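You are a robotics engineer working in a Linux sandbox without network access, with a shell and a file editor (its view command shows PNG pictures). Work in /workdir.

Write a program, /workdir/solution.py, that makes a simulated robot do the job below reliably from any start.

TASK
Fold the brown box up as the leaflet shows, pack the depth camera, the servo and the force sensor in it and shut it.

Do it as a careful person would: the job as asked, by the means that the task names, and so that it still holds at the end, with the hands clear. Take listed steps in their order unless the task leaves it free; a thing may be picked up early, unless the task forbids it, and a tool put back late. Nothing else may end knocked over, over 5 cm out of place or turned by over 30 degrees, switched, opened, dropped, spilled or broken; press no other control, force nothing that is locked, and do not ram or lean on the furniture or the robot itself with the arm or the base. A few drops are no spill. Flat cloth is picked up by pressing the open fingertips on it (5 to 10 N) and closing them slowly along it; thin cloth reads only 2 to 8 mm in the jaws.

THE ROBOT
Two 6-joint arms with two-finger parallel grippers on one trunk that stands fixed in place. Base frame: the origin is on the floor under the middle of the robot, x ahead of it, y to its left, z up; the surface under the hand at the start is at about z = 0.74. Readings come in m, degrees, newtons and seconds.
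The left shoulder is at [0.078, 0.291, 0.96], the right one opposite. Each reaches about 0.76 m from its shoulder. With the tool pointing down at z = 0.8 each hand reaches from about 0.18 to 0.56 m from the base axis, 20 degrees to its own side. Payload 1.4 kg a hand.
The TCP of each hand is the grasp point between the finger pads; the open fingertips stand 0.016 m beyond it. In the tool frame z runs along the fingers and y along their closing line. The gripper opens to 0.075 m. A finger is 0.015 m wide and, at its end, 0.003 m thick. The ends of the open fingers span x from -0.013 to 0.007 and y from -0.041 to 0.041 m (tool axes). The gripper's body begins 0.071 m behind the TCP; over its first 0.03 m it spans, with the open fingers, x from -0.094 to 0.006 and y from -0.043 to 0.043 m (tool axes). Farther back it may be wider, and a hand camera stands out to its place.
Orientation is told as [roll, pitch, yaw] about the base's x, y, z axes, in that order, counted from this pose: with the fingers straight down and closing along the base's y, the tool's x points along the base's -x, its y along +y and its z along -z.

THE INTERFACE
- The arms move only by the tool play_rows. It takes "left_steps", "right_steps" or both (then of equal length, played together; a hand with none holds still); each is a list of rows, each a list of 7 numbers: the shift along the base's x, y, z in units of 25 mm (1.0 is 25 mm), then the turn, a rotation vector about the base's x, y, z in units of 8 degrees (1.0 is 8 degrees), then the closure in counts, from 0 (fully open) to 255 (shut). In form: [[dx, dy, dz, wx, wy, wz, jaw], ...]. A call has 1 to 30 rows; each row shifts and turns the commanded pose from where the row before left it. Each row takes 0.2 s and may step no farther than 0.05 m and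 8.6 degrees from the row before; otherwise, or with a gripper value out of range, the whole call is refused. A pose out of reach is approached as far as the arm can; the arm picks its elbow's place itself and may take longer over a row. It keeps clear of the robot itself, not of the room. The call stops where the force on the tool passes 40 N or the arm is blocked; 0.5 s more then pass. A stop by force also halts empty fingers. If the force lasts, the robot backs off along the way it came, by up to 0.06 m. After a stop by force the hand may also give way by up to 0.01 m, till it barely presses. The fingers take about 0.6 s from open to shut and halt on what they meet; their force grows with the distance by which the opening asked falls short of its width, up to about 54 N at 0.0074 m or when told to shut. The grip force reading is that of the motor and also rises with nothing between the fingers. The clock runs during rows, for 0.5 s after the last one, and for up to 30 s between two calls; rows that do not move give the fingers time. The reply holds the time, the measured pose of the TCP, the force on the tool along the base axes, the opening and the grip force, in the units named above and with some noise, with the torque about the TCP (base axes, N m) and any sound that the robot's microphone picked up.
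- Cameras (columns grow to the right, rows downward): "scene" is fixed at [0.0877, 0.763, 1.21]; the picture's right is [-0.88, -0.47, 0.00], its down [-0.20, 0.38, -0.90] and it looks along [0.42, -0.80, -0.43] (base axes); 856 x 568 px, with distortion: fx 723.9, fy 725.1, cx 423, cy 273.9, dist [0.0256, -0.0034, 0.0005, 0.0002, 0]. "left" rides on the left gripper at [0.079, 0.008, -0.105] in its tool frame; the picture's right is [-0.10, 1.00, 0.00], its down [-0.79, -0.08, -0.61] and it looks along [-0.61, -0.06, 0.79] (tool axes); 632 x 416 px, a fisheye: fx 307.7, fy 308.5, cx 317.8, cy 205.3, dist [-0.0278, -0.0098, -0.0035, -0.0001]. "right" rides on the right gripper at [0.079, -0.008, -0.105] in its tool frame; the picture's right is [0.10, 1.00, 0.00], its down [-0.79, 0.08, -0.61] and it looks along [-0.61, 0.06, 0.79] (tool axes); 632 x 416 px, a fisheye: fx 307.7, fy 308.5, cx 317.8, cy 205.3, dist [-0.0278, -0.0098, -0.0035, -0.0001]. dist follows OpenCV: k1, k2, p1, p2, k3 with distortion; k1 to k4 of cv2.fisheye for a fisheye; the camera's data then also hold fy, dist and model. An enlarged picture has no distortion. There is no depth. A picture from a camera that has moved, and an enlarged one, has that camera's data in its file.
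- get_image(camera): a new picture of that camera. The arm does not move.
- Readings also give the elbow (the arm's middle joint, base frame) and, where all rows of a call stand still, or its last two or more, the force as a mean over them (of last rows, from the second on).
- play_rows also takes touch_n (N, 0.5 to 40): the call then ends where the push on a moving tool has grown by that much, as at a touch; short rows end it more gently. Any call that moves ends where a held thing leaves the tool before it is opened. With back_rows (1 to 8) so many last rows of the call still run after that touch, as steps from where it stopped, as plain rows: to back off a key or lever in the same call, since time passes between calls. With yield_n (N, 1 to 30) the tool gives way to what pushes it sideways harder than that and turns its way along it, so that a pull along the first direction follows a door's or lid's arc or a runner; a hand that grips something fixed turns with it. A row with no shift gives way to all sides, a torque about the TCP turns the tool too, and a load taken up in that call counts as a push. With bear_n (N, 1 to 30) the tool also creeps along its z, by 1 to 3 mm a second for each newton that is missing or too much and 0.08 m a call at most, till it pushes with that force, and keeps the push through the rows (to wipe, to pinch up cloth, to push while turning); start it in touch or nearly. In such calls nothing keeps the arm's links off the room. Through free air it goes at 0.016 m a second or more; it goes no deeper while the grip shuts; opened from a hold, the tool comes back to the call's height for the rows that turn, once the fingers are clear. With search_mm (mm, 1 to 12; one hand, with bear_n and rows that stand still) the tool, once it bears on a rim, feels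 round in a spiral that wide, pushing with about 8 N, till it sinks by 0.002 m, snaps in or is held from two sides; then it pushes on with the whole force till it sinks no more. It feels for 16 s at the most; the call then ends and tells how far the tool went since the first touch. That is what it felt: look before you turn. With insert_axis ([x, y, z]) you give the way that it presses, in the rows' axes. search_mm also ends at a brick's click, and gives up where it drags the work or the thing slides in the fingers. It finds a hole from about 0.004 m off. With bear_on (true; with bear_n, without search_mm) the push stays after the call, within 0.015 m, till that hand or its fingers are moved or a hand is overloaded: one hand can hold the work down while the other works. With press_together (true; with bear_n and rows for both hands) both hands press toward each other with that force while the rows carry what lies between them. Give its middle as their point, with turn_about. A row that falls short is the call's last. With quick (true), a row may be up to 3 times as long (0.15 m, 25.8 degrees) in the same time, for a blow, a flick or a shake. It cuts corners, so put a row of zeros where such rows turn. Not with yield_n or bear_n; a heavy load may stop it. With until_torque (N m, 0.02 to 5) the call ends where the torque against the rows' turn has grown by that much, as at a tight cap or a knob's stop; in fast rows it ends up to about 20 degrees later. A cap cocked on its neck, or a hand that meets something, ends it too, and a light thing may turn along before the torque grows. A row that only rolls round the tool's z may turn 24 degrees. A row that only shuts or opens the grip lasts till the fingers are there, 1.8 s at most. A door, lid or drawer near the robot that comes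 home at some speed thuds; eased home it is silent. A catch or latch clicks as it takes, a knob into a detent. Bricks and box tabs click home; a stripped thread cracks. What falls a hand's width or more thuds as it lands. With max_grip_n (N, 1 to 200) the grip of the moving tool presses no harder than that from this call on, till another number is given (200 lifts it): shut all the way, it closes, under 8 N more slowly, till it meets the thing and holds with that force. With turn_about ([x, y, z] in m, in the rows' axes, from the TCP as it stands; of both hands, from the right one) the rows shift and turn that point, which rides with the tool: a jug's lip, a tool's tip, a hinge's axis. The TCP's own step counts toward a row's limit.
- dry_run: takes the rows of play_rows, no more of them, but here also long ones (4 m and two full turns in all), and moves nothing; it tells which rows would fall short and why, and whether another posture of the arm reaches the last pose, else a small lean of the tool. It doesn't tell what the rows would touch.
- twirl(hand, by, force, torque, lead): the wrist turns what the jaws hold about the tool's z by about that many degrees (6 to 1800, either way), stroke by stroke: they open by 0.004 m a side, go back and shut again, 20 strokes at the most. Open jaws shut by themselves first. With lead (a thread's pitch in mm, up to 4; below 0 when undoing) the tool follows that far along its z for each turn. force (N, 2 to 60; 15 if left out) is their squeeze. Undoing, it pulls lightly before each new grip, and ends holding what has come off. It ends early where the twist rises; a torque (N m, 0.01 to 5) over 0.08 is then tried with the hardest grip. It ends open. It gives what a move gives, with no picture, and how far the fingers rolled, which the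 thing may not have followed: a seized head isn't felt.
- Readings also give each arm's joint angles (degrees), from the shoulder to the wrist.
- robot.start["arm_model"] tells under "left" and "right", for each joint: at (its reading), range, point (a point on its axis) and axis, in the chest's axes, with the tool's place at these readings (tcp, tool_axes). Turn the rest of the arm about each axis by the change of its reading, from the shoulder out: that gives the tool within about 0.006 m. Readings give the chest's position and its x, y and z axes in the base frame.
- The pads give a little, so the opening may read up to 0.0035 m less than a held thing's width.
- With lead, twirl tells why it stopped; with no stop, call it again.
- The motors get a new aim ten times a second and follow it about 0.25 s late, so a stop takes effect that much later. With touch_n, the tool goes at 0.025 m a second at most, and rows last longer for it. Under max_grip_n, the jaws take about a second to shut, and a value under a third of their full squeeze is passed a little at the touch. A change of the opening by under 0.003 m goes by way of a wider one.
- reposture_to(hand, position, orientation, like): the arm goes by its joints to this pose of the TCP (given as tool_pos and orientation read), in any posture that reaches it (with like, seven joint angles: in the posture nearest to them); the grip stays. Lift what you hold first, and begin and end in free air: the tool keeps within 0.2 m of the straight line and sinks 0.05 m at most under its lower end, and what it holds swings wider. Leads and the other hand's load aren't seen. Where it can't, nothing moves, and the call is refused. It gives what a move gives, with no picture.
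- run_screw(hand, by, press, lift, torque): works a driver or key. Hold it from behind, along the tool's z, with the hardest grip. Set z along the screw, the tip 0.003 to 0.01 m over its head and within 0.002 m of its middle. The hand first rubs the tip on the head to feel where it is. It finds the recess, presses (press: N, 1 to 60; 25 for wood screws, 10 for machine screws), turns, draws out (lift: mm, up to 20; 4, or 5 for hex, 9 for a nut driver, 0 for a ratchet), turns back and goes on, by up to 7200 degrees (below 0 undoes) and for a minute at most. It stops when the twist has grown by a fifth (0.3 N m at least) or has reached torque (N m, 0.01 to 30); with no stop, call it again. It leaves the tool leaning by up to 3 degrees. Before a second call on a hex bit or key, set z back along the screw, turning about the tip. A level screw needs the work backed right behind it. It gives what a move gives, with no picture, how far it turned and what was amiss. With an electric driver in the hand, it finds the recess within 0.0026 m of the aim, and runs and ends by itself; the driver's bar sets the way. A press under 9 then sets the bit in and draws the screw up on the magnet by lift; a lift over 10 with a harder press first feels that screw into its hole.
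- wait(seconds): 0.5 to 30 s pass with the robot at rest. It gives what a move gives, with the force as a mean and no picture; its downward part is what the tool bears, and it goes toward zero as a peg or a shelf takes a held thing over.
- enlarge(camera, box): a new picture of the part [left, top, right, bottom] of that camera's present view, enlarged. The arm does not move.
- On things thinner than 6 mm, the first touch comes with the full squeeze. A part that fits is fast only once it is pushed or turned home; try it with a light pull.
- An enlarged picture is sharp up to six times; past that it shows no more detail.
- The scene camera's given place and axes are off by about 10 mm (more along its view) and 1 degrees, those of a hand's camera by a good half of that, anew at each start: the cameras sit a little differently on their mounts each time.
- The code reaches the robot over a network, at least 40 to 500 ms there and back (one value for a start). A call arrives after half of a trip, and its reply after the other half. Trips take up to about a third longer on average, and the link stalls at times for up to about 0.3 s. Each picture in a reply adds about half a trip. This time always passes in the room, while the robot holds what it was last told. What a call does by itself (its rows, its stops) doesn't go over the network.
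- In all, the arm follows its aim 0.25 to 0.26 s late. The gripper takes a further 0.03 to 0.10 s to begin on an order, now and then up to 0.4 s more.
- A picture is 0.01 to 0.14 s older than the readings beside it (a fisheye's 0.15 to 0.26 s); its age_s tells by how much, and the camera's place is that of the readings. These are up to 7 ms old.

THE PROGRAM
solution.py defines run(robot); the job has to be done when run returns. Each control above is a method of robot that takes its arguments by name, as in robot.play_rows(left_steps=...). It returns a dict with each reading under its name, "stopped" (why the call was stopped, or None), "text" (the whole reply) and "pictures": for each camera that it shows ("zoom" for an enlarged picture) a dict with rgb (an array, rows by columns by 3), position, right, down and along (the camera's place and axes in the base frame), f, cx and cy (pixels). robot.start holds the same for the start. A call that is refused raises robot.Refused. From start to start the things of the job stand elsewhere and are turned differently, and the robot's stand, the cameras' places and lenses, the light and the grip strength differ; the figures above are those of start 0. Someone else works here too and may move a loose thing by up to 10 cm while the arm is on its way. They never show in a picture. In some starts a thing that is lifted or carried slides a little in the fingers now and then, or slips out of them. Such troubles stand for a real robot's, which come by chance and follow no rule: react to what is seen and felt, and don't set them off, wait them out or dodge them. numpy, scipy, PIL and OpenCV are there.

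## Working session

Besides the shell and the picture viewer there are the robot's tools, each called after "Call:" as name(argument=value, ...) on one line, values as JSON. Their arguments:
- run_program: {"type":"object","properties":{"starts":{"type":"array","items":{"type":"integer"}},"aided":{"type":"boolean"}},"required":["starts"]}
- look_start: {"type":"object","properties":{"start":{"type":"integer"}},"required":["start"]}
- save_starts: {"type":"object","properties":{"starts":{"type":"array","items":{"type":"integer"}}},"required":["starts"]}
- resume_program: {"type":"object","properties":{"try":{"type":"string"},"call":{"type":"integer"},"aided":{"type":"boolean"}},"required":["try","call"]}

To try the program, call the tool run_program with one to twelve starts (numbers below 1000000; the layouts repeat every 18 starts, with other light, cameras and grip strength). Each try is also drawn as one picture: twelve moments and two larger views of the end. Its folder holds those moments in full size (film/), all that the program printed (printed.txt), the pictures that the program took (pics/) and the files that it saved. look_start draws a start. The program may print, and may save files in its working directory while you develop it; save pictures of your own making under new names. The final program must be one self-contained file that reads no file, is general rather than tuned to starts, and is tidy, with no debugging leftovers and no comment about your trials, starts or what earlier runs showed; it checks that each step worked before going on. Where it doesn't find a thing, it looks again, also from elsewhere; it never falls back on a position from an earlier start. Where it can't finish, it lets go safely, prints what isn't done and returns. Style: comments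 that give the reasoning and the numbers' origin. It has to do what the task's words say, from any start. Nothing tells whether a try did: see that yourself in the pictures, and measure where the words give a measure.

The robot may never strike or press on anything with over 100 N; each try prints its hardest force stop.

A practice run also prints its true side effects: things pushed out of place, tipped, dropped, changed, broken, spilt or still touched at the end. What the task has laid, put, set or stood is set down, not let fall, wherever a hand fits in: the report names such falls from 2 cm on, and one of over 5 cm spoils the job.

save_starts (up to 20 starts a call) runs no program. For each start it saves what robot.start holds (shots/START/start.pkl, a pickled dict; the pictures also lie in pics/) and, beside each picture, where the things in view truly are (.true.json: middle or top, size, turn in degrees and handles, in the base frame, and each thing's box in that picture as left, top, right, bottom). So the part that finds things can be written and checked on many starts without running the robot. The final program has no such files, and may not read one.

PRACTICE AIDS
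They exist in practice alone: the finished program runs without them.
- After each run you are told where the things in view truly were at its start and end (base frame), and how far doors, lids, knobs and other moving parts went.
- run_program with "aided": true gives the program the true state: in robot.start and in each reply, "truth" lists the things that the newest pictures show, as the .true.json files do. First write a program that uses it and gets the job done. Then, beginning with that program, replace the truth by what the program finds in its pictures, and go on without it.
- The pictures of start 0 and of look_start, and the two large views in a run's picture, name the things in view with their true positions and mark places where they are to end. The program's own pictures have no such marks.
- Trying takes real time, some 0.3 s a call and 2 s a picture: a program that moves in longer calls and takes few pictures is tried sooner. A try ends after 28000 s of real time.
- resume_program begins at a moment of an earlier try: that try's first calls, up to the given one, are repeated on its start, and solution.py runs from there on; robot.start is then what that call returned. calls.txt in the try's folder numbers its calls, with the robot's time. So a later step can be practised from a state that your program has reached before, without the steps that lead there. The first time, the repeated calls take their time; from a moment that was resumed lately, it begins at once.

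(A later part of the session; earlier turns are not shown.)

```bash
cd /workdir && cat src/i_job.py
```

```text
# ---------------------------------------------------------------- folding
# A crease that is held bent for some seconds keeps about 0.68 of what it was bent beyond
# 15 degrees. So a panel that is to stay square must be folded to about 150.
LATCHED = {'front': 89.4, 'top': 83, 'inner': 96, ('side', 1): 89, ('side', -1): 89,
           ('front ear', 1): 90, ('front ear', -1): 90}     # the angles that the tabs lock
TUCKED = 167       # degrees from the base: a lid whose flap stands on the front wall gets to 164 only
TRAY_BORNE = [(92, -120), (92, 69)]      # the near side's crease: as a rule the table must reach under it
FAR_BORNE = [(60, -120), (60, 69)]       # for the far creases the box may come nearer, and overhang the table's edge


def ray(degrees):
    return np.array([cosd(degrees), sind(degrees)])


def on_inner(front, rolled, along, off):
    """(out, up) from the front crease: a point off the inner wall's outer face, when that has
    rolled by so many degrees from the front wall's plane."""
    return 45 * ray(front) + 6.7 * ray(front + 0.65 * rolled) + along * ray(front + rolled) + off * ray(front + rolled - 90)


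def on_lid(back, lid, along, off):
    """(out, up) from the back crease: a point off the lid's outer face."""
    return 45 * ray(back) + along * ray(back + lid) + off * ray(back + lid - 90)


def on_flap(back, lid, flap, along, off):
    return on_lid(back, lid, 128, 0) + along * ray(back + lid + flap) + off * ray(back + lid + flap - 90)


def at_lid(box, stance, point, lean, gap=0, force=(0, 0)):
    """An aim for the end of the pad that is nearer the front wall. point and force are (out, up) from the back crease."""
    crease, (camera, pitch) = Crease(box, 'back'), stance
    return tip_aim(crease.point(*point), facing(crease.out, camera, lean, pitch), gap, -crease.out, np.array(force) @ [crease.out, Z])


def carried_by(name):
    """A panel and those that hang on it."""
    return [other for other, panel in PANELS.items() if PANELS[name].index in panel.line]


def stances(arms, pitches=(0, 10, 20, 30, -10, -20)):
    """Options for a hand that works across a crease: its camera to either side, and its lean along the crease."""
    return [(0.25 * abs(pitch) + 3 * (arm.pose()[0][2] > 0.9), arm, (camera, pitch))
            for arm in arms for camera in (1, -1) for pitch in pitches]


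class Folder(Packer):
    def bite(self, name, to):
        """Bends a panel toward an angle within one hand: one fingertip pins its parent, the other pad
        holds its edge, and the hand rolls inward. The squeeze draws the fingertip into the crease, where
        it can't slide. To fold a standing panel right over, it stands farther in, and the jaws do the work."""
        edge = 'inner' if name == 'top' else name
        length = 49.5 if name == 'top' else PANELS[name].length
        flat, over = self.bent(edge) < 13, self.bent(edge) > 40
        start = -3 * flat                  # at first the outer tip is a card's thickness lower

        def inside_by():
            return min(OPEN - 6 - length * cosd(self.bent(edge)), length + 2) if over else 4

        def width():
            return inside_by() + length * cosd(self.bent(edge)) + CARD / 2 * sind(self.bent(edge))

        def press(by):
            return np.interp(by, [20, 45], [22, 16])

        def plan(box, camera, pitch, along, roll):
            crease, low, wide = Crease(box, name), 1.5 + 6 * sind(abs(pitch)), min(OPEN, width() + 9)
            return [tip_aim(crease.point(-inside_by(), up, along), facing(crease.out, camera, -by, pitch), gap, -crease.out, -force * Z)
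                    for up, by, gap, force in ((max(25, 12 + length * sind(self.bent(edge))), start, wide, 0),
                                               (low, start, wide, press(0)), (low, roll, wide - 12, press(roll)))]

        room = 45 if name[0] == 'side' else 18
        # A finger that leans along the crease would reach a flat panel's edge only with its corner.
        options = [(cost + 0.02 * abs(along) + flat * max(0, abs(stance[1]) - 8) + 2.5 * less, arm, (*stance, along, roll))
                   for cost, arm, stance in stances(self.arms) for along in (0, room, -room)
                   for less, roll in enumerate([29] if over else np.minimum([50, 44, 38, 32], to))]
        action, (_, down, _) = self.alone(plan, options, ['lid', *carried_by(name)])
        arm, crease, before, roll = action.arm, Crease(self.box, name), self.bent(edge), action.settings[3]
        self.bear(arm, down)
        # The links flex under the press, unseen by the readings: so the roll is counted from the pose as now read.
        landed, pivot = arm.pose()[1], arm.tip(-crease.out)

        def pinning(by, gap, force):
            # The squeeze draws the inner fingertip toward the crease; the arm takes some of that over.
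            return arm.boosted(tip_aim(pivot, turn(crease.axis, by - start) @ landed, gap, -crease.out,
                                       -force * (Z + np.interp(by, [start, 8], [0, 0.1]) * crease.out)))

        def span(by):
            """The opening for a roll: a hard squeeze on a flat panel, else what folds it as far as goes or is wanted."""
            if over:
                fold = 80 + (to - 80) * by / roll
                return (CARD / 2 * (1 + cosd(fold)) + inside_by() * sind(fold)) / sind(fold - by)
            return length - 9 if flat else max(0, 2 + length * cosd(to - roll))

        # The jaws close slowly, or their jolt would stop the call.
        for gap, enough in zip(width() - np.array([1.5, 4.8, 8.1]), (10, 8, 0) if flat else (2, 0)):
            going = self.play({arm: [(arm.told_q, now) for now in np.arange(gap, arm.told_gap, 1.2)[::-1]]}, max_grip_n=200)
            if arm.grip > enough or not going:
                break
        # The roll goes in short calls, so that the press can be kept up between them.
        rolled = start
        for rolls in np.linspace(start, roll, 33)[1:].reshape(8, -1):
            # A panel that has come to be clamped between the pads would lock the hand if that rolled on.
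            if arm.gap < 10 or flat and not (going and arm.grip > 1):
                break
            # While friction alone holds the fingertip, the hand must not pull on it; later it must not let the box wander.
            pivot = np.where(Z + (before + rolled < 18), arm.tip(-crease.out), pivot)
            gaps, grip = [span(by) for by in rolls], 7 if over else 30 if flat else 22
            aims = [pinning(by, max(now, arm.gap - 3) if over else arm.gap, press(by)) for by, now in zip(rolls, gaps)]
            going = self.play({arm: [(q, now) for (q, _), now in zip(self.way(arm, aims), gaps)]}, max_grip_n=grip)
            rolled = rolls[-1]
            if going:
                arm.keep_up(press(rolled))
        if arm.grip > 1 or not flat:
            self.wait(3 if arm.gap > 10 else 6)
        if not flat and 10 < arm.gap < inside_by() * cosd(roll) + length * (0.33 if over else 1):
            self.jaws(arm, span(roll), max_grip_n=16 if over else 35)
            self.wait(4)
        arm.boost, folded = 0, over or not flat and arm.gap < span(roll) + 10
        # Opening drives the lower fingertip into the table, so the press is eased first and the jaws go slowly.
        # That fingertip comes out of the crease as it rises, or it would take the panel up with it.
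        inward = -crease.out * (0 if over else 0.012)
        self.leave(arm, *[pinning(rolled, gap, 7) for gap in (arm.told_gap, *np.arange(arm.gap, length + 23, 7))],
                   *[pinning(rolled * part, OPEN, 0).moved(Z * up + inward) for part, up in ((1, 0.01), (0.5, 0.05), (0, 0.075))])
        guesses = [('top', 6, 3), ('inner', 12, 10)] if name == 'top' else [(name, min(75, 0.55 * to) if folded else before + 15, 25)]
        # A side that is folded right over levers its ears back against the flat walls.
        guesses += [(ear, self.angle(ear) - 1, 4) for ear in carried_by(name)[1:] if not flat and name != 'top']
        self.look_across(arm, crease.out, guesses)

    def look_across(self, arm, out, guesses):
        """Looks at a panel from beyond its edge and from well inside its crease: in any one view
        it may be seen edge-on, or its edge may move along the line of sight."""
        (p, R), views = arm.pose(), []

        def plan(_, shift, yaw):
            return [Aim(p + shift * MM * out, turn(Z, yaw) @ R, OPEN)]

        for far in (70, -90):
            options = [(abs(far - shift - 88 * out @ turn(Z, yaw) @ R[:, 0]) / 5 + abs(yaw) / 50, arm, (shift, yaw))
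                       for shift in (-90, -60, -20, 0, 30, 60) for yaw in (0, 25, -25, 50, -50)]
            self.travel(arm, self.choose(plan, options, busy=self.other_balls(arm, 0.015)).aims(self.box)[0])
            views.append(self.view(arm))
        self.look(arm, guesses, views)

    def holding_spots(self, name):
        """Where the other hand can pin the blank while one works at the front or at the back."""
        if name == 'front':
            return [('back', 0, 92), ('lid', 0, 140), ('lid', 0, 180), ('lid', 0, 220)]
        if self.tracker.fixed:
            return [('base', u, -35) for u in (0, 45, -45)] + [('top', u, -118) for u in (0, 70, -70)]
        return [('top', u, -116) for u in (0, 70, -70)] + [('inner', u, -150) for u in (70, -70)]

    def push_ear(self, name, to):
        """Sweeps an ear in with a pad. It pushes low, where the side wall doesn't give way."""
        end = name[0].split()[0]
        arm = self.roles()[end == 'back']

        def plan(box, ahead, lean):
            crease = Crease(box, name)
            up, inward = crease.axis * np.sign(crease.axis[2]), unit(crease.up * [1, 1, 0])
            tilt = turn(unit(cross(Z, arm.chain.point[0] - crease.at)), lean)

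            def at(angle, clear=0, force=0.0):
                along, push = ray(angle) @ [crease.out, crease.up], ray(angle + 90) @ [crease.out, crease.up]
                R = (tilt @ turn(cross(Z, inward), np.interp(angle, [60, 120], [0, 8]))
                     @ turn(cross(crease.out, inward), ahead) @ facing(cross(-crease.out, Z)))
                slant = max(0, ahead - angle)          # then the ear's end meets the pad first
                clear = (clear + CARD / 2 + 13 * sind(slant)) / cosd(slant) + 4 * max(0, sind(angle - 90 - ahead))
                point = crease.at + (along * (crease.length - 13) - up * 12 - push * clear - 6 * R[:, 0]) * MM
                aim = tip_aim(point, R, 36 + 0.45 * slant, -inward, push * force)
                # A fingertip that scrapes over the blank would catch in a crease.
                lowest = aim.p[2] + (R[2, 2] * TIP - np.abs(R[2, :2]) @ [0.006, 0.021]) - box.origin[2]
                return aim.moved(Z * max(0, 9 * MM - lowest))

            beside = at(crease.angle, 13 + 33 * norm(up[:2]))      # the ear's upper edge overhangs
            return [beside.moved(Z * 0.05), beside,
                    *[at(angle, 0, 0.8) for angle in np.linspace(crease.angle, to, 10)[1:]],
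                    at(to - 30), at(to - 55, 3), at(to - 55, 3).moved(Z * 0.05)]

        def tight(*stance):
            beside = plan(self.box, *stance)[1]
            return max(0, 5 - hand_distance(beside.p, beside.R, beside.gap, points).min())

        points = self.obstacles()
        action = self.choose(plan, [(0.3 * abs(lean) + 0.05 * abs(ahead - 10) + 3 * tight(ahead, lean), arm, (ahead, lean))
                                    for ahead in range(-40, 41, 10) for lean in (0, 6, 12, 20, 28, -6)], list(PANELS))
        self.hold_down(action, self.holding_spots(end), 22)
        aims = self.begin(action)
        self.move(arm, aims[1], step=15)
        self.settle(arm, aims[1], 2)
        self.move(arm, *aims[2:-3], step=8)
        self.wait(5)
        self.move(arm, *aims[-3:], step=15)
        self.look(arm, [(name, 75, 33), (('side', name[1]), self.angle(('side', name[1])) - 3, 9)])

    def square_side(self, name):
        """A side that gave way under its ears is pushed a little past upright with a pad."""
        arm = self.roles()[0]

        def plan(box, camera, pitch):
            crease = Crease(box, name)
            along = -35 * np.sign(crease.axis @ box.R[0][:, 1])
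            return [tip_aim(crease.point(out, up, along), facing(crease.out, camera, 0, pitch), 50, crease.out)
                    for out, up in ((28, 62), (28, 30), (-2, 30), (20, 32), (20, 65))]

        action = self.choose(plan, stances([arm]), list(PANELS))
        self.hold_down(action, self.holding_spots('front'), 22)
        aims = self.begin(action)
        self.move(arm, *aims[1:3], step=10)
        self.move(arm, *aims[3:], step=12)
        self.look(arm, [(name, 82, 18)])

    def pin_base(self, action):
        self.hold_down(action, [('base', u, v) for u in (0, 40, -40) for v in (32, 20)], 25)

    def raise_front(self):
        """A leaning finger slides under the inner wall, whose creases were bitten, and lifts both walls."""
        arm = self.roles()[0]

        def plan(box, camera, pitch):
            crease, low = Crease(box, 'front'), 3.5 + 6 * sind(abs(pitch))
            stops = [((115, 35), 0), ((108, low), 0), ((85, low), 0)] + [
                (on_inner(front, rolled, 30, off), force) for front, rolled, off, force in (
                    (8, 22, 6, 1), (18, 26, 3, 1), (32, 32, 1.5, 1), (48, 37, 1.5, 1.3), (64, 41, 1.5, 1.6),
                    (80, 44, 1.5, 2), (60, 30, 1.5, 0), (40, 20, 3, 0))] + [((85, 75), 0), ((75, 115), 0)]
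            return [tip_aim(crease.point(*at), facing(crease.out, camera, 35, pitch), OPEN, crease.out, -crease.out * force)
                    for at, force in stops]

        action = self.choose(plan, stances([arm]), list(PANELS))
        self.pin_base(action)
        aims = self.begin(action)
        self.move(arm, aims[1], step=12)
        self.settle(arm, aims[1])
        self.move(arm, *aims[2:-4], step=6)
        self.wait(4)
        self.move(arm, *aims[-4:], step=12)
        self.look_across(arm, Crease(self.box, 'front').out, [('front', 42, 20), ('inner', self.angle('inner'), 8)])

    def crease_top(self):
        """Of the narrow top's two creases, whichever gives first goes on giving, and that must be
        the first one. So the pads clamp the second, and the hand rolls about the first."""
        arm = self.roles()[0]

        def plan(box, camera, pitch):
            crease = Crease(box, 'front')
            front, wall = crease.angle, crease.angle + self.bent('inner')
            stops = ((front, wall, 72, 36, 0), (front, wall, -3, 36, 0), (front, wall - 10, -3, 0, 0), (38, 85, -3, 0, 5),
                     (38, 120, -3, 0, 5), (42, 97, -3, 0, 0), (42, 92, -3, 30, 0), (42, 90, 72, 40, 0))
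            return [tip_aim(crease.point(*45 * ray(front) + along * ray(wall)), facing(crease.out, camera, 90 - wall, pitch),
                            gap, None, force * ray(front - 90) @ [crease.out, Z]) for front, wall, along, gap, force in stops]
< truncated lines 253-361 >
...ip_aim(crease.point(*point), facing(crease.out, camera, lean, pitch), 0, None,
                            force * np.ones(2) @ [crease.out, Z]) for point, lean, force in stops]

        def tipping(box, camera, pitch):
            crease = Crease(box, 'front')
            grip = tip_aim(self.ridge(box) - Z * 13.5 * MM, facing(crease.out, camera, 0, pitch), 30)
            tipped = [Aim(crease.at + turn(crease.axis, -tilt) @ (grip.p - crease.at), turn(crease.axis, -tilt) @ grip.R, 0,
                          -force * Z, torque=crease.axis * torque) for tilt, force, torque in (
                (0, 4, 0), (12, 4, 0), (25, 4, 0), (17, 8, 0.4), (8, 8, 0.4), (0, 8, 0.4))]
            return [grip.moved(Z * 0.04), grip, *tipped]

        self.park(back)
        tip = self.begin(self.choose(tipping, stances([front]), list(PANELS)))
        push = self.choose(pushing, stances([back]), list(PANELS)).aims(self.box)
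        self.move(front, tip[1], step=12)
        self.jaws(front, 0, max_grip_n=35)
        if not 5 < front.gap < 13:
            raise Trouble('the front wall is not between the fingers')
        self.travel(back, push[0])
        self.settle(back, push[0], 2)
        self.move(front, *tip[2:5], swing=4)
        self.move(back, *push[1:4], step=10)
        for held, pushed in zip(tip[5:], push[4:]):
            self.play({front: self.way(front, [held]), back: self.way(back, [pushed])}, step=6, swing=3)
        self.move(back, *push[7:9], step=6)
        self.wait(8)
        self.move(back, *push[9:], step=10)
        here = Aim(*front.pose(), 25)
        self.move(front, here)
        self.move(front, here.moved(Z * 0.07), step=15)
        self.tracker.guess('back', 45, 15)
        self.look_round()

    def folding_lid(self, box, *stance):
        """Under the lid and over with it, till the lower finger is behind the back wall. That finger would dig in
        if it slid down the wall. So for the last aim, which takes the lid down, the hand turns about it."""
        wall, lid = self.angle('back'), self.angle('lid')
        lean = max(40, 100 - wall - lid)
        stops = [(on_lid(wall, lid, 150, 30), lean), (on_lid(wall, lid, 60, 14), lean), (on_lid(66, 8, 60, 5), 42, 0, (-2, 1)),
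                 (on_lid(78, 10, 60, 5), 38, 0, (-2.5, 0)), (on_lid(90, 12, 60, 5), 32, 0, (-3, -1))]
        stops += [(on_lid(90, lid, 60, off), lean, 71, (out, -3.5)) for lid, off, lean, out in (
            (24, 4, 28, -2), (35, 3, 28, -1.7), (45, 2.5, 28, -1.5), (58, 1.5, 30, -1.3))]
        stops += [((4, 32) + gap * ray(180 - lean), lean, gap, force) for lean, gap, force in (
            (34, 71, (-1, -3.5)), (34, 71, (-3, -3)), (20, 53, (-2.5, -7)))]
        return [at_lid(box, stance, *stop) for stop in stops]

    def tucking(self, box, *stance):
        """Onto the ridge, off it, and out to watch. On the flap's face a fingertip would slide up and push the lid down.
        So the finger's back takes the flap's edge along, and ends as a shoehorn just inside the ridge and just over it."""
        ridge = (self.ridge(box) - Crease(box, 'back').at) @ Crease(box, 'back').out / MM
        stops = [((ridge, 75), -35), ((ridge, 46), -35, 0, (0, -12)), ((ridge - 1, 50), -35), ((-178, 72), -25), ((-178, 90), -25)]
        lid = (self.angle('back'), self.angle('lid')) if self.angle('back') > 75 else (90, 64)
        for more, clear, under, lean, push in ((0, 12, 8, -4, 0), (0, 4, 8, -4, 0), (15, 4, 11, -8, 3), (30, 3, 12, -13, 3)):
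            out, up = on_flap(*lid, self.angle('flap') + more, PANELS['flap'].length, CARD / 2)
            stops.append(((min(out - clear, ridge + 4), max(up - under, 51)), lean, 0, (push, 0)))
        stops += [((ridge + 11, 51), -15, 0, (3, 0)), ((ridge - 12, 57), -15)]
        return [at_lid(box, stance, *stop) for stop in stops]

    def shut(self):
        """One hand holds the tray by its ridge while the other folds the lid over. Then the first tucks the flap in.
        That was creased short of square, so it springs against the front wall and keeps the lid shut."""
        front, back = self.roles()
        fold = self.choose(self.folding_lid, stances([back]), list(PANELS))
        tuck = self.choose(self.tucking, stances([front]), list(PANELS), fold.balls())
        self.park(back)
        _, hold, *aside, watch = self.begin(tuck)[:5]
        self.bear(front, hold)
        front.pressing = True
        out, (first, under, *over, holding, backing, lowering) = Crease(self.box, 'back').out, fold.aims(self.box)
        self.travel(back, first)
        self.settle(back, first)
        self.move(back, under, step=15, max_grip_n=200)
        self.move(back, *over, step=4)
        self.tracker.guess('back', 90, 2)
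        # The wings must have gone in by now, or the fingertip would have been held back.
        if (back.tip(-out) - over[-1].at)[2] > 10 * MM:
            self.move(back, *[aim.slack() for aim in (*over[-2::-1], under, first)], step=8)
            self.look(front, [('back', 55, 10), ('lid', 20, 12)])
            raise Trouble('the wings did not go in')
        front.pressing = False
        self.move(front, *aside, step=12)
        # The back hand stays over the lid till that is seen to stay down by itself: once it has
        # sprung open, its wings catch on the back ears.
        pressed, guesses = False, [('lid', 64, 8), ('flap', self.angle('flap'), 3)]
        for _ in range(4):
            self.move(back, holding, step=4)
            self.ease_off(front)
            self.move(front, watch, step=12)
            with suppress(Trouble):
                self.look(front, guesses)
            if pressed and self.bent('lid') > 172:
                break
            pressed = self.bent('lid') > TUCKED or self.tuck_flap(tuck, backing, lowering)
            if pressed:
                self.press_lid(front, self.flush(self.box, *tuck.settings))
            guesses = [('back', 87, 2), ('lid', 80, 8), ('flap', 62, 4)]
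        self.move(back, holding.slack(OPEN).moved(0.05 * (Z + out)), step=8)
        self.look_round()

    def tuck_flap(self, tuck, backing, lowering):
        """The shoehorn stays where it is till the lid is seen to have come down past it."""
        front, back = self.roles()
        before, touch, *sweep, horn, away = tuck.aims(self.box)[5:]
        self.move(front, before, step=8)
        self.settle(front, before)
        self.move(front, touch, step=4)
        self.play({front: self.way(front, [*sweep, horn]), back: self.way(back, [backing])}, step=3)
        for more in (0, 3, 6, 9):
            self.settle(front, horn.moved(Crease(self.box, 'back').out * more * MM), 2)
            self.move(back, lowering, step=2, swing=1.5)
            with suppress(Trouble):
                self.look(front, [('back', 87, 2), ('lid', 82, 6), ('flap', 93, 6)])
            if self.bent('lid') > TUCKED:
                break
            self.move(back, backing, step=4, swing=4)
        self.move(front, away, step=6)
        self.wait(3)
        return self.bent('lid') > TUCKED

    def flush(self, box, camera, pitch):
        """With one fingertip on the lid and the other on the ridge, the lid goes down just flush."""
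        out = Crease(box, 'back').out
        aim = tip_aim(self.ridge(box) + out * 2 * MM, facing(out, camera, 0, pitch), 16, -out)
        return [aim.moved(Z * 0.035), aim.pushing(-14 * Z)]

    def press_lid(self, arm, aims):
        """A lid that resists before it is nearly down isn't forced."""
        self.move(arm, aims[0], step=12)
        self.settle(arm, aims[0], 2)
        arm.pressing = True
        if self.move(arm, aims[1].slack().moved(Z * 7 * MM), step=5, touch_n=12):
            self.bear(arm, aims[1])
            self.wait(6)

    def press_again(self):
        action, aims = self.alone(self.flush, stances(self.roles()[:1]), list(PANELS))
        self.press_lid(action.arm, aims)
        self.wait(20)
        self.look_round()


# ---------------------------------------------------------------- the job
class Job(Folder):
    def __init__(self, robot, start):
        super().__init__(robot, start)
        self.undone, self.folding, self.lost = 'all', False, False

    def step(self, what, done, act, tries=3):
        """Repeats act, which is told how often it was tried before, till done() holds."""
        self.undone, self.tracker.share, slack = what, Tracker.SHARE, 45
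        for tried in range(tries):
            if done() and not self.lost:
                return
            try:
                if self.lost:
                    self.recover()
                    if done():
                        return
                if self.folding and not self.lies_within(slack) and not any(map(self.packed, THINGS)):
                    self.shift()
                    slack = 45
                act(tried)
            except (Trouble, self.robot.Refused) as trouble:
                print(f'{what}: {trouble}; looking again')
                self.lost, slack = True, 15 if isinstance(trouble, OutOfReach) else 45
                # Panels that are seen edge-on show little outline, and would do so again from the same place.
                self.tracker.share = max(0.45, self.tracker.share - 0.15)
        if self.lost:
            self.recover()
        if not done():
            raise Trouble('it did not work')

    def bend(self, what, name, least, wanted, act, tries):
        """Works on a crease till it keeps the wanted angle, but only once more after it has kept the least that will do."""
        needed = [wanted]

        def attempt(tried):
            before = self.bent(name)
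            act(tried)
            needed.append(least if before > least else wanted)

        self.step(what, lambda: self.bent(name) > needed[-1], attempt, tries)

    def let_go(self):
        """Opens the hands that are down at the work, and takes them straight up."""
        for arm in self.arms:
            here = Aim(*arm.pose(), min(OPEN, arm.gap + 25) if arm.gap > 2 else arm.told_gap)
            if here.p[2] < TABLE + 0.09:
                self.leave(arm, here, here.moved(Z * 0.03), here.moved(Z * 0.08))
            arm.pressing, arm.spots = False, None

    def recover(self):
        self.let_go()
        if self.edge is not None:
            self.look_round()
        self.lost = False

    def shift(self):
        if self.angle('back') < 8:
            return self.drag()
        # The box balances on its back crease when it is rocked by 30 degrees, so it must go well beyond that.
        if self.on_lid and not self.tracker.tipped and self.angle('back') < 35:
            self.raise_back()
        self.rock()

    def lay(self, borne=TRAY_BORNE, on_lid=0):
        """Clears the work place of things, and lays the box there."""
        self.folding, self.place, self.on_lid = False, self.work_place(borne), on_lid
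        for name in THINGS:
            self.step(f'set the {name} aside', lambda: name not in self.things or not self.in_the_way(name, self.things[name]),
                      lambda _: self.set_aside(name), 5)
        # The arms can mostly make do with a box that didn't quite get there.
        with suppress(Trouble):
            self.step('lay the box straight', lambda: self.lies_within(25), lambda _: self.shift(), 4)
        self.folding = True

    def find_all(self):
        self.step('find the blank', lambda: self.edge is not None, lambda _: self.survey())
        for name in THINGS:
            self.step(f'find the {name}', lambda: name in self.things, lambda _: self.look_round(), 2)

    def sides(self):
        near = self.roles()[0].side
        for name, borne in ((('side', near), TRAY_BORNE), (('side', -near), FAR_BORNE)):
            self.lay(borne)
            self.bend('fold a side up', name, 76, 81, lambda _: self.bite(name, 151), 14)

    def fold_ears(self, ear, wanted):
        for name in ((ear, 1), (ear, -1)):
            # An ear short of square overhangs its wall's crease, and that wall then jams on it.
            self.bend('fold an ear in', name, 83, wanted, lambda tried: self.push_ear(name, min(153 + 3 * tried, 162)), 6)

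    def ears(self):
        self.lay()
        self.fold_ears('back ear', 84.5)
        self.fold_ears('front ear', 84.5)
        for name in (('side', 1), ('side', -1)):
            self.bend('square a side', name, 60, 78, lambda _: self.square_side(name), 4)

    def front_wall(self):
        self.step('crease the inner wall', lambda: self.bent('inner') > 12.5, lambda _: self.bite('top', 42), 8)
        self.step('raise the front wall', lambda: self.angle('front') > 30, lambda _: self.raise_front())
        self.step("crease the wall's top", lambda: self.angle('top') > 32, lambda _: self.crease_top())

    def inner_wall(self):
        self.step('roll the inner wall over till its tabs click', lambda: self.tracker.fixed, lambda _: self.roll_over(), 5)

    def back_wall(self):
        self.lost = True                   # the ears are looked at anew, in case they were brushed
        self.fold_ears('back ear', 83)
        self.bend('raise the back wall', 'back', 35, 38, lambda _: self.raise_back(), 4)

    def fold_wing(self, name):
        self.bend('fold a wing in', name, 82, 86, lambda _: self.bite(name, 153 + 8 * (self.angle(name) > 78)), 14)
        self.finished.append(name)

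    def wings(self):
        """The raised lid would give way before the creases of its wings and its flap do. So the box
        is rocked onto it meanwhile, for the table to back it."""
        near, self.rocked = self.roles()[0].side, True
        self.finished += [('back ear', 1), ('back ear', -1), 'back']
        self.lay([(92, 69), (87, 215), (20, 245)], on_lid=1)
        self.fold_wing(('wing', near))
        self.step('fold the flap in', lambda: self.angle('flap') > 48, lambda _: self.bite('flap', 102), 12)
        self.finished.append('flap')
        self.lay(FAR_BORNE, on_lid=1)
        self.fold_wing(('wing', -near))
        self.lay()

    def contents(self):
        for name in 2 * list(THINGS):      # twice, in case a later thing has pushed an earlier one
            self.step(f'pack the {name}', lambda: self.packed(name),
                      lambda _: self.pack(name) if name in self.things else self.look_round(), 7)

    def lid(self):
        self.folding = self.rocked = False
        self.bend('shut the lid', 'lid', 173, 175, lambda _: self.press_again() if self.bent('lid') > TUCKED else self.shut(), 5)


def run(robot):
    job = Job(robot, robot.start)
    try:
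        for stage in (job.find_all, job.sides, job.ears, job.front_wall, job.inner_wall, job.back_wall, job.wings,
                      job.contents, job.lid):
            stage()
        print('The box is folded, packed and shut.')
    except (Trouble, robot.Refused) as trouble:
        print(f'Not done: {job.undone} ({trouble}), nor what comes after that.')
    with suppress(Trouble, robot.Refused):
        job.let_go()
        job.park(*job.arms)
```

```bash
cd /workdir && ls keep073; diff keep073/h_carry.py src/h_carry.py 2>/dev/null || diff keep073/src/h_carry.py src/h_carry.py; sed -n 1,30p src/d_room.py; sed -n 1,25p src/a_geom.py; grep -n "view.last\|self.score\|self.rated\|\.last\b" src/*.py dev.py rv.py
```

```text
dev.py
src
109,111d108
<     def shift(self):
<         return self.drag() if self.angle('back') < 8 else self.rock()
< 
168c165
<         def plan(box, yaw, pitch, goal):
---
>         def plan(box, yaw, pitch, goal, spare):
172,174c169,172
<             low = (6 + 6 * sind(abs(pitch))) * MM          # the fingertips stay above any card
<             take = tip_aim(np.r_[place[:2], box.origin[2] + low], R, min(OPEN, 2 * wide + 26))
<             leave = tip_aim(to[:3] + Z * low, rot(Z * (to[3] - own)) @ R, 2 * wide + 9)
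---
>             # The fingertips stay above any card. A round thing slips out unless the pads' lowest part meets its middle.
>             off = (Z * (5.5 + 5 * sind(abs(pitch))) + unit(R[:, 0] * [1, 1, 0]) * (long == wide) * (1 - 0.27 * pitch)) * MM
>             take = tip_aim(np.r_[place[:2], box.origin[2]] + off, R, min(OPEN, 2 * wide + spare))
>             leave = tip_aim(to[:3] + rot(Z * (to[3] - own)) @ off, rot(Z * (to[3] - own)) @ R, 2 * wide + 9)
182,183c180,182
<         action = self.choose(plan, [(cost + extra + 0.15 * abs(pitch), arm, (yaw, pitch, goal)) for cost, yaw in yaws
<                                     for pitch in (0, 15, 30, 40, 47, -15, -30) for extra, goal in goals], [name])
---
>         action = self.choose(plan, [(cost + extra + 0.15 * abs(pitch) + (26 - spare) / 2, arm, (yaw, pitch, goal, spare))
>                                     for cost, yaw in yaws for pitch in (0, 15, 30, 40, 47, -15, -30)
>                                     for extra, goal in goals for spare in (26, 12)], [name])
193,194c192,193
<         if not self.move(arm, take, step=10, touch_n=15):
<             self.move(arm, hover)
---
>         if not self.move(arm, hover.slack(take.gap), take, step=10, touch_n=15):
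>             self.move(arm, hover.slack(take.gap))
197c196,197
<         held = 1.2 * wide < arm.gap < 62 and self.play({arm: way}, step=20) and arm.gap > 1.2 * wide
---
>         # Too wide an opening tells that a wall of the box is caught as well.
>         held = 1.2 * wide < arm.gap < min(2 * long + 3, 62) and self.play({arm: way}, step=20) and arm.gap > 1.2 * wide


# ---------------------------------------------------------------- finding things on the table
def patch(x, y, half_x, half_y):
    """Points (m) that fill a rectangle given in mm."""
    return (np.mgrid[-half_x:half_x + 0.1:2, -half_y:half_y + 0.1:2].reshape(2, -1).T + [x, y]) * MM


def ring(radius):
    angles = np.linspace(0, 2 * np.pi, 48, endpoint=False)
    return np.c_[np.cos(angles), np.sin(angles)] * radius * MM


def frame(half_x, half_y):
    """Points along a rectangle's four sides, as many on each."""
    run, ends = np.tile(np.linspace(-0.7, 0.7, 12), 2), np.repeat([1, -1], 12)
    return np.vstack([np.c_[run, ends], np.c_[ends, run]]) * [half_x, half_y] * MM


# name: half its size in mm (the jaws close along the second), and its looks as
# (colour, height in mm, points, weight): where that colour should be, and where it should not.
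THINGS = {
    'depth camera': ((44, 13), [('black', 19, patch(0, 0, 38, 7), 1), ('black', 19, frame(49, 19), -1),
                                ('black', 19, np.vstack([patch(x, 0, 5, 4) for x in (-52, 52)]), -1)]),
    'servo': ((27, 21), [('purple', 20, patch(0, 0, 18, 4), 0.7), ('purple', 20, frame(27, 13), -0.5),
                         ('black', 20, np.vstack([patch(0, y, 18, 2) for y in (-13, 13)]), 0.3),
                         ('black', 20, frame(32, 27), -0.4)]),
    'force sensor': ((24, 24), [('red', 10, ring(21), 1), ('red', 10, ring(32), -0.7)]),
}
LEAFLET_LEAN = np.radians(30)      # the leaflet is an A3 sheet that leans back on a stand
from contextlib import suppress

import cv2
import numpy as np
from scipy.spatial.transform import Rotation

TABLE = 0.74                      # height of the table top, as the task gives it
MM = 0.001
X, Y, Z = np.eye(3)
DOWN = np.diag([-1.0, 1.0, -1.0])  # the tool's axes at orientation [0, 0, 0]
TIP = 0.016                       # the fingertips stand this far beyond the TCP
OPEN = 75.0                       # widest opening, mm


def rot(vec):
    """Rotation matrix of a rotation vector in radians."""
    return cv2.Rodrigues(np.asarray(vec, float))[0]


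def turn(axis, degrees):
    return rot(np.asarray(axis, float) * np.radians(degrees))


def rotvec(matrix):
    return Rotation.from_matrix(matrix).as_rotvec()
src/c_track.py:303:                view.last = x, keep, found, outer
src/d_room.py:100:        self.score = score
src/d_room.py:113:        self.score = score
src/g_work.py:177:                    self.rated = cost, margin, room
dev.py:45:    view=views[-1]; x,cov=self.x.copy(),self.cov.copy(); ok=old(self,*views); y=self.x if ok else view.last[0]; n=view.args[1]['n']; S=Shape(y[self.BOX],self.tipped)
dev.py:51:    log('  look',n,'LR'[view.eye],','.join('%d/%d'%(v.last[2][v.last[3]].sum(),v.last[3].sum()) for v in views)+('' if ok else ' FAIL')+' T'*self.tipped+(' z%.0f'%(1e3*b['centre'][2]-741) if b and b['centre'][2]>.745 else ''),(y[self.PLACE]*[1e3,1e3,57.3]).round(),e,s); return ok
dev.py:56:    log('  thing',DEV['n'],name,'%.2f'%self.score,None if p is None else (p*[1e3,1e3,57.3]).round(),'' if p is None or not t else np.r_[(p[:2]-t['centre'][:2])*1e3,(np.degrees(p[2])-t['yaw']+90)%180-90].round()); return p
dev.py:59:    t=time.process_time(); r=old(self,plan,*a,**k); log('  use',plan.__qualname__.split('.')[1],r.arm,r.settings,self.rated,'%.0fs'%(time.process_time()-t)); return r
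rv.py:14:        T,vs,tr=load(spec); ok=T.follow(*vs); print(spec,ok,*errs(T,vs[-1].last[0],tr))
rv.py:16:            x,keep,found,outer=v.last; ims.append(draw(T,v,x,found,keep,spec+' %d/%d'%(found[outer].sum(),outer.sum())))
```

```bash
cd /workdir && sed -n 250,365p src/i_job.py; sed -n 70,125p src/a_geom.py
```

```text
                     (38, 120, -3, 0, 5), (42, 97, -3, 0, 0), (42, 92, -3, 30, 0), (42, 90, 72, 40, 0))
            return [tip_aim(crease.point(*45 * ray(front) + along * ray(wall)), facing(crease.out, camera, 90 - wall, pitch),
                            gap, None, force * ray(front - 90) @ [crease.out, Z]) for front, wall, along, gap, force in stops]

        action = self.choose(plan, stances([arm]), list(PANELS))
        self.hold_down(action, self.holding_spots('front'), 22)
        aims = self.begin(action)
        self.move(arm, aims[1], step=12)
        self.settle(arm, aims[1])
        self.move(arm, aims[2], swing=2, max_grip_n=30)
        self.move(arm, *aims[3:5], step=4, swing=2)
        self.wait(5)
        self.move(arm, *aims[5:], step=12, swing=5)
        self.look_across(arm, Crease(self.box, 'front').out, [('front', 40, 15), ('top', 45, 20), ('inner', 6, 4)])

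    def rolled(self):
        """The rolled inner wall is hard to see, but nothing else keeps the front wall upright."""
        return self.angle('front') > 82

    def roll_over(self):
        """The back of the leading finger pushes low on the inner wall, which stands the front wall
        up, till the other finger can hold that from outside. Then it rolls the inner wall over the
        ears and down. A hard, rolling pinch just over the base draws the tabs into their slots."""
        arm = self.roles()[0]

        def plan(box, camera, pitch):
            crease, low = Crease(box, 'front'), 5.5 + 6 * sind(abs(pitch))

            def pad(finger, at, lean, gap, out=0, down=0):
                return tip_aim(crease.point(*at), facing(crease.out, camera, lean, pitch), gap, finger * crease.out,
                               out * crease.out - down * Z)

            behind = on_inner(crease.angle, self.bent('inner'), 14, 16)
            # This way was worked out on a model of the three creases, to allow for errors of 4 mm.
            stops = [((-20, 90), 0, 34), ((-20, 58), 0, 34), ((-20, 20), 0, 32)] if self.rolled() else [
                ((behind[0] + 3, 100), 43, 41), (behind, 43, 41), ((29, 60), 43, 41, -1.5, 0), ((2, 56), 49, 45, -2.5, 1),
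                ((-12, 58), 46, 40, -4, 1), ((-22, 64), 51, 37, -4, 0), ((-24, 53), 31, 41, -3.5, 3),
                ((-26, 44), 19, 33, -0.5, 5), ((-29, 38), 11, 31, 1, 5), ((-27, 20), 0, 32, 2, 3)]
            return [*[pad(-1, *stop) for stop in stops], pad(1, (2.5, low), 0, 27, 0, 2),
                    pad(1, (1.5, low), 7, 0), pad(1, (1.5, low), -2, 0), pad(1, (3, low), 4, 15)]

        action = self.choose(plan, stances([arm]), list(PANELS))
        self.pin_base(action)
        _, behind, *rolling, pinch, draw, loosen = self.begin(action)
        self.move(arm, behind, step=10, max_grip_n=200)
        self.settle(arm, behind, 2)
        self.clicks *= self.rolled()
        for aim in rolling:
            # The robot may take the wall that slips past its fingers for a lost load, and stop.
            if not self.move(arm, aim, step=2, swing=3) and not self.struck:
                self.move(arm, aim, step=2, swing=3)
            if self.struck or arm.force[2] > 25:
                break
        else:
            for aim in (pinch, draw, loosen, pinch, draw):
                self.move(arm, aim, swing=1.5)
            self.wait(2)
        # Two walls and the ear between them are under 10 mm thick.
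        tight = 6 < arm.gap < 11
        here = Aim(*arm.pose(), arm.gap + 26)
        self.leave(arm, here, here.moved(Z * 0.04), here.moved(Z * 0.09))
        guesses = [('front', 80, 25), ('top', 75 if tight else 50, 4), ('inner', 102, 4) if tight else ('inner', 60, 25)]
        guesses += [(name, min(self.angle(name) + 4, 89), 3) for name in list(LATCHED)[3:]]
        self.look_across(arm, Crease(self.box, 'front').out, guesses)
        if self.rolled() and self.clicks < 2:
            self.latch()
        if self.rolled() and self.clicks:
            self.tracker.fix(LATCHED)
            self.look(arm)

    def latch(self):
        """A press on the rolled wall's ridge clicks its tabs home."""
        arm = self.roles()[0]

        def plan(box, camera, pitch):
            crease = Crease(box, 'front')
            aim = tip_aim(self.ridge(box), facing(crease.out, camera, 0, pitch), 0)
            return [aim.moved(Z * 0.03), aim.pushing(-28 * Z)]

        action = self.choose(plan, stances([arm]), list(PANELS))
        self.pin_base(action)
        press = self.begin(action)[1]
        if not self.rolled():
            return
        arm.pressing = True
        self.bear(arm, press.pushing(-14 * Z))
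        for force in (22, 28, 28):
            if self.clicks < 2:
                self.move(arm, arm.bearing(press.pushing(-force * Z)))
        self.ease_off(arm)

    @staticmethod
    def ridge(box):
        return box.point('top', [0, -118, 0])

    def raise_back(self):
        """One hand tips the tray up by its front wall, so that the other can get under the lid.
        That one then stays there while the tray is set down again, and pushes the back wall upright."""
        front, back = self.roles()

        def pushing(box, camera, pitch):
            crease = Crease(box, 'back')

            def at(tilt, wall, lid):
                return on_lid(tilt + wall, lid, 60, 5) + 140 * (ray(tilt) - ray(0))

            # Pushed near its crease, the lid stays almost straight, so its wings pass the back ears.
            stops = [((240, 45), 60, 0), ((170, 28), 60, 0), ((80, 28), 60, 0), (at(25, 12, 15), 60, 0)]
            stops += [(at(tilt, wall, 13), lean, 3 * ray(tilt + wall + 105)) for tilt, wall, lean in (
                (17, 27, 56), (8, 44, 51), (0, 62, 45), (0, 78, 38), (0, 90, 32))]
            stops += [(at(0, 70, 10), 35, 0), (on_lid(40, 5, 60, 12), 50, 0), (on_lid(35, 5, 170, 25), 55, 0)]
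            return [tip_aim(crease.point(*point), facing(crease.out, camera, lean, pitch), 0, None,
                            force * np.ones(2) @ [crease.out, Z]) for point, lean, force in stops]

        def tipping(box, camera, pitch):
            crease = Crease(box, 'front')
    out = cv2.remap(image, flat, None, cv2.INTER_LINEAR, borderMode=cv2.BORDER_CONSTANT)
    return out.reshape(pixels.shape[:-1] + image.shape[2:])


class Lens:
    """Maps between a camera's own axes and its pixels."""

    def __init__(self, picture):
        self.f = np.array([picture['f'], picture.get('fy', picture['f'])])
        self.c = np.array([picture['cx'], picture['cy']])
        self.fisheye = picture.get('model') == 'fisheye'
        dist = list(picture.get('dist', [0] * 5))
        # The tangential terms of the scene camera are below a tenth of a pixel.
        self.k = dist[:4] if self.fisheye else [dist[0], dist[1], dist[4], 0]

    def stretch(self, r):
        k, s = self.k, r * r
        return 1 + s * (k[0] + s * (k[1] + s * (k[2] + s * k[3])))

    def pixels(self, points):
        side = norm(points[..., :2]) + 1e-12
        angle = np.minimum(np.arctan2(side, points[..., 2]), 1.4 if self.fisheye else 1.0)
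        r = angle if self.fisheye else np.tan(angle)
        return self.c + self.f * points[..., :2] * (r * self.stretch(r) / side)[..., None]

    def rays(self, pixels):
        off = (pixels - self.c) / self.f
        seen = r = np.minimum(norm(off), 1.15)
        for _ in range(8):
            r = seen / self.stretch(r)
        angle = (r if self.fisheye else np.arctan(r))[..., None]
        return np.concatenate([unit(off) * np.sin(angle), np.cos(angle)], -1)


class Chain:
    """An arm's kinematics from robot.start['arm_model'], and a model of their errors.

    The errors are 6 joint offsets, 6 of the arm's foot, the sag of 5 joints for each metre
    of the gripper's lever, and 6 of the camera's mount. USUAL and SPREAD are their size for
    this make of arm; their values are found anew from pictures of the blank.
    """

    JOINTS = [0, 1, 3, 4, 5, 6]    # the third of the seven readings is no joint
    USUAL = np.r_[0, 0.003, 0.003, 0, 0, 0, 0, 0, -0.002, 0.002, -0.015, 0, 0.019, 0.008, 0.04, 0.03, 0.01, [0] * 6]
    SPREAD = np.r_[0.014, 0.006, 0.006, [0.035] * 3, 0.01, 0.002, 0.003, 0.003, 0.004, 0.003,
                   0.006, 0.008, 0.02, 0.025, 0.02, [0.006] * 3, [0.009] * 3]

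    def __init__(self, model, chest):
        self.at = np.radians(model['at'])[self.JOINTS]
        self.range = np.radians(model['range'])[self.JOINTS]
        self.point = np.array(model['point'])[self.JOINTS] + chest
        self.axis = unit(np.array(model['axis'])[self.JOINTS])
        self.tcp = np.array(model['tcp']) + chest
        self.axes = Rotation.from_matrix(np.array(model['tool_axes']).T).as_matrix()

    def forward(self, q):
```

```bash
cd /workdir && sed -n 150,200p src/g_work.py; grep -h "use carry" runs/073_*/log.txt | cut -c1-200 | sed 's/<function[^>]*>[^>]*>[^>]*>//' | head -50; sed -n 85,123p src/d_room.py; sed -n 290,309p src/c_track.py; grep -n "Lens\|fisheye\|'scene'" src/*.py
```

```text
    @staticmethod
    def postures(arm, aims):
        """Joint angles for the aims, or None if a joint would come within 2 degrees of its limit."""
        postures = [home_joints(arm, aims[0])]
        for aim in aims:
            postures.append(arm.joints(aim, postures[-1]))
            if arm.chain.ease(postures[-1]) < 2 or arm.chain.margin(postures[-1] + arm.strain(postures[-1], aim)) < 1:
                return None
        return postures[1:]

    def choose(self, plan, options, touched=(), busy=NO_BALLS):
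        """The best of options (cost, arm, settings) for plan(box, *settings), which gives aims.
        Joints near their limits and less than 10 mm of room add to the cost."""
        box, points, best = self.box, self.obstacles(touched), (40, None)
        for cost, arm, settings in sorted(options, key=lambda option: option[0]):
            if cost >= best[0]:
                break
            aims = plan(box, *settings)
            aims = aims[:-1:len(aims) // 8 + 1] + aims[-1:]
            postures = self.postures(arm, aims)
            if postures:
                margin = min(map(arm.chain.ease, postures))
                room = np.min([self.clearances(arm, q, aim.gap, points, busy) for q, aim in zip(postures, aims)])
                cost += 0.6 * max(0, 12 - margin) + 1.5 * max(0, 10 - room)
                if cost < best[0]:
                    best = cost, Action(arm, plan, settings, postures)
                    self.rated = cost, margin, room
        if best[1] is None:
            raise OutOfReach('no posture reaches the work')
        return best[1]

    def route(self, arm, aim):
        """The shortest of a few ways to an aim that keeps clear of everything."""
        here, goal = Aim(*arm.pose(), aim.gap), loose_joints(arm, aim)
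        points, balls = self.obstacles(), self.other_balls(arm)
        stops = [[]]
        for height in (0.83, 0.88, 0.97):
            ups = [loose_joints(arm, end.moved(Z * max(0, height - end.p[2]) * part), q)
                   for end, q, part in ((here, arm.q, 0.5), (here, arm.q, 1), (aim, goal, 1), (aim, goal, 0.5))]
            aside = loose_joints(arm, self.parking(arm))
            stops += [ups, ups[:2] + [np.r_[aside[:5], q[5]] for q in (arm.q, goal)] + ups[2:]]

        def room(postures):
            return np.min([(*self.clearances(arm, q, aim.gap, points, balls), (arm.pose(q)[0][2] - TIP - TABLE) / MM)
                           for q in postures], 0)

        def cost(way):
            # Near the box the steps are short, so that no thin wall fits between two of them.
            postures = [arm.q]
            for q, _ in way:
1953   use carry right [0 15 f] [2.2 16.7 18.6] 0s
1988   use carry right [0 15 f] [2.2 16.3 13.3] 0s
2032   use carry left [180 0 f] [0 15.7 13] 0s
2078   use carry left [0 0 f] [0 29.7 10.4] 0s
  38   use carry left [0 0 f] [0 28.5 44.4] 0s
1931   use carry right [0 15 f] [2.2 16.3 18.6] 0s
1979   use carry left [0 0 f] [0 28.2 11.5] 0s
2019   use carry left [90 0 f] [1.2 10 10.2] 1s
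  36   use carry left [180 0 f] [0 24.9 48] 0s
  77   use carry left [0 0 f] [0 41.2 48] 0s
1626   use carry right [0 15 f] [2.2 13.8 18.6] 0s
1679   use carry left [180 0 f] [0 16.5 12.8] 0s
1717   use carry left [0 0 f] [0 28.6 10.1] 0s
  48   use carry left [0 0 f] [0 39.6 44.6] 0s
 102   use carry left [0 0 f] [0 22.9 35.6] 0s
 127   use carry left [0 0 f] [0 22.9 37] 0s
2221   use carry right [180 15 f] [2.2 14.5 18.8] 0s
2275   use carry left [0 0 f] [0 29.8 13] 0s
2319   use carry left [0 0 f] [0 18.4 10.1] 0s
1717   use carry right [165 15 f] [9.1 10.5 17.7] 0s
1759   use carry left [180 15 f] [2.2 26.6 16.4] 0s
1796   use carry left [180 0 f] [0 17.5 11.9] 0s
1829   use carry left [30 -15 f] [13.4 15.6 2.6] 6s
  35   use carry left [0 0 f] [0 43.6 44.3] 0s
1487   use carry right [180 15 f] [2.2 14.4 18.7] 0s
1531   use carry left [180 -15 f] [11.5 20.6 3.8] 1s
1572   use carry left [0 0 f] [0 16.9 10.3] 0s
  33   use carry left [180 0 f] [0 28.9 38.7] 0s
  73   use carry left [0 0 f] [0 39.4 40.2] 0s
1225   use carry left [180 0 f] [0 31 48] 0s
1274   use carry left [0 0 f] [0 38.4 48] 0s
  36   use carry left [180 0 f] [0 42.3 48] 0s
  77   use carry left [90 0 f] [0.5 11.1 48] 0s
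1855   use carry right [0 15 f] [2.2 14.4 18.7] 0s
1901   use carry left [180 0 f] [0 28.2 13] 0s
1938   use carry left [0 0 f] [0 15.5 10.2] 0s
  32   use carry left [0 0 f] [0 36.1 48] 0s
1600   use carry right [180 15 f] [2.2 24.9 18.6] 0s
1636   use carry left [0 15 f] [7.8 13.9 6.3] 1s
1681   use carry left [15 15 f] [12.4 15.1 7.2] 2s
1746   use carry left [30 30 f] [4.5 17.8 10.9] 5s
1776   use carry left [30 30 f] [4.5 17.8 10.9] 4s
1799   use carry left [30 30 f] [4.5 17.8 10.9] 5s
1823   use carry left [30 30 f] [4.5 17.8 10.9] 4s
1861   use carry right [120 -15 f] [16.6 18.6 0.4] 10s
1901   use carry right [90 0 f] [18.2 13.9 -2.1] 10s
1949   use carry right [0 15 f] [15.4 24.6 1.3] 8s
  35   use carry left [0 0 f] [0 35.8 48] 0s
  76   use carry left [0 -15 f] [2.2 18.7 35.1] 2s
1962   use carry right [-15 -15 f] [18.2 6 5.8] 1s
        return max(found)[0], np.array(max(found)[1:])

    def find_box(self, state, tipped, turned):
        """The score and the place of the box, folded as in state and turned from there by so many degrees at most."""
        shape = Shape(np.r_[0, 0, -TABLE, 0, 0, 0, state[6:]], tipped)
        points = np.vstack([shape.point(name, face) for name, face in FACES.items()])
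        level = np.rint(points[:, 2] / 0.025) * 25
        return self.match([(self.card(height), points[level == height, :2], np.mean(level == height))
                           for height in set(level)], np.degrees(state[5]) + np.arange(-turned, turned, 4))

    def find_thing(self, name):
        """A thing's place, or None."""
        (long, wide), looks = THINGS[name]
        maps = {key: self.colour(*key) for key in {look[:2] for look in looks}}
        score, place = self.match([(maps[look[:2]], *look[2:]) for look in looks], range(0, 180 if long > wide else 1, 4))
        self.score = score
        return place if score > 0.35 else None

    def find_leaflet(self):
        """Points all over the leaflet, found by its four brown drawings and the paper beside them."""
        sin, cos = np.sin(LEAFLET_LEAN), np.cos(LEAFLET_LEAN)
        parts = []
        for up, brown, paper in ((40, (100, -100), (160, 50, -50, -150)), (70, (100, -100), (160, 30, -50, -150)),
                                 (145, (-151,), (-206, -101)), (223, (147,), (203, 98))):
            for spots, weight in ((brown, 1), (paper, -0.25)):
                points = np.vstack([patch(up * sin, across, 0, 18 * abs(weight)) for across in spots])
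                parts.append((self.card(up * cos), points, weight * len(spots) / 9))
        score, (x, y, yaw) = self.match(parts, range(-70, 71, 3))
        self.score = score
        up, across = np.mgrid[0:305:16j, -210:210:22j].reshape(2, -1) * MM
        points = np.c_[up * sin, across, up * cos] @ rot(Z * yaw).T + [x, y, TABLE]
        return points if score > 0.45 else points[:0]

    def find_edge(self):
        """The table's near edge, where the dark floor begins: its normal and its distance from the origin."""
        light = self.share([view.rgb[..., 0] / np.percentile(view.rgb, 95) for view in self.views], self.unhidden, 0)
        x, y, yaw = self.match([(light, patch(10 * s, 0, 2, 350), s) for s in (1, -1)], range(-60, 61))[1]
        inward = np.array([np.cos(yaw), np.sin(yaw)])
        return inward, inward @ [x, y]
            fits = [self.fit(view, self.slide(view, x, first), (14, 8, 5), ~hanging(doubt))[0] for view, x in zip(views, fits)]
            for done, name in enumerate(doubt, 1):
                k, spread = self.crease(name), np.radians(self.spread(name))
                angles = self.x[k] + np.arange(-3 * spread, 3 * spread, np.radians(2))
                angles, panels = angles[(angles > -0.4) & (angles < 2.2)], hanging([name]) & ~hanging(doubt[done:])
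                scores = sum(self.scan(view, x, name, angles, panels) for view, x in zip(views, fits))
                for x in fits:
                    x[k] = angles[np.argmax(scores - ((angles - self.x[k]) / spread) ** 2)]
                self.reset(k, x[k], np.radians(2.5))
            borne = False
            for view, x in zip(views, fits):
                self.reset(np.arange(-6, 0), 0, self.JITTER)
                x, cov, keep, found, outer = self.fit(view, x, (8, 5, 3, 3))
                view.last = x, keep, found, outer
                if found[outer].sum() > max(40, self.share * outer.sum()):
                    self.x, self.cov, borne = x, cov, True
            if borne:
                return True
            self.x, self.cov = before[0].copy(), before[1].copy()
        return False
src/a_geom.py:74:class Lens:
src/a_geom.py:80:        self.fisheye = picture.get('model') == 'fisheye'
src/a_geom.py:83:        self.k = dist[:4] if self.fisheye else [dist[0], dist[1], dist[4], 0]
src/a_geom.py:91:        angle = np.minimum(np.arctan2(side, points[..., 2]), 1.4 if self.fisheye else 1.0)
src/a_geom.py:92:        r = angle if self.fisheye else np.tan(angle)
src/a_geom.py:100:        angle = (r if self.fisheye else np.arctan(r))[..., None]
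src/b_box.py:79:    """The panels' outlines in pieces short enough to be drawn straight in a fisheye's picture."""
src/c_track.py:28:        self.eye, self.q, self.lens = eye, q, Lens(picture)
```

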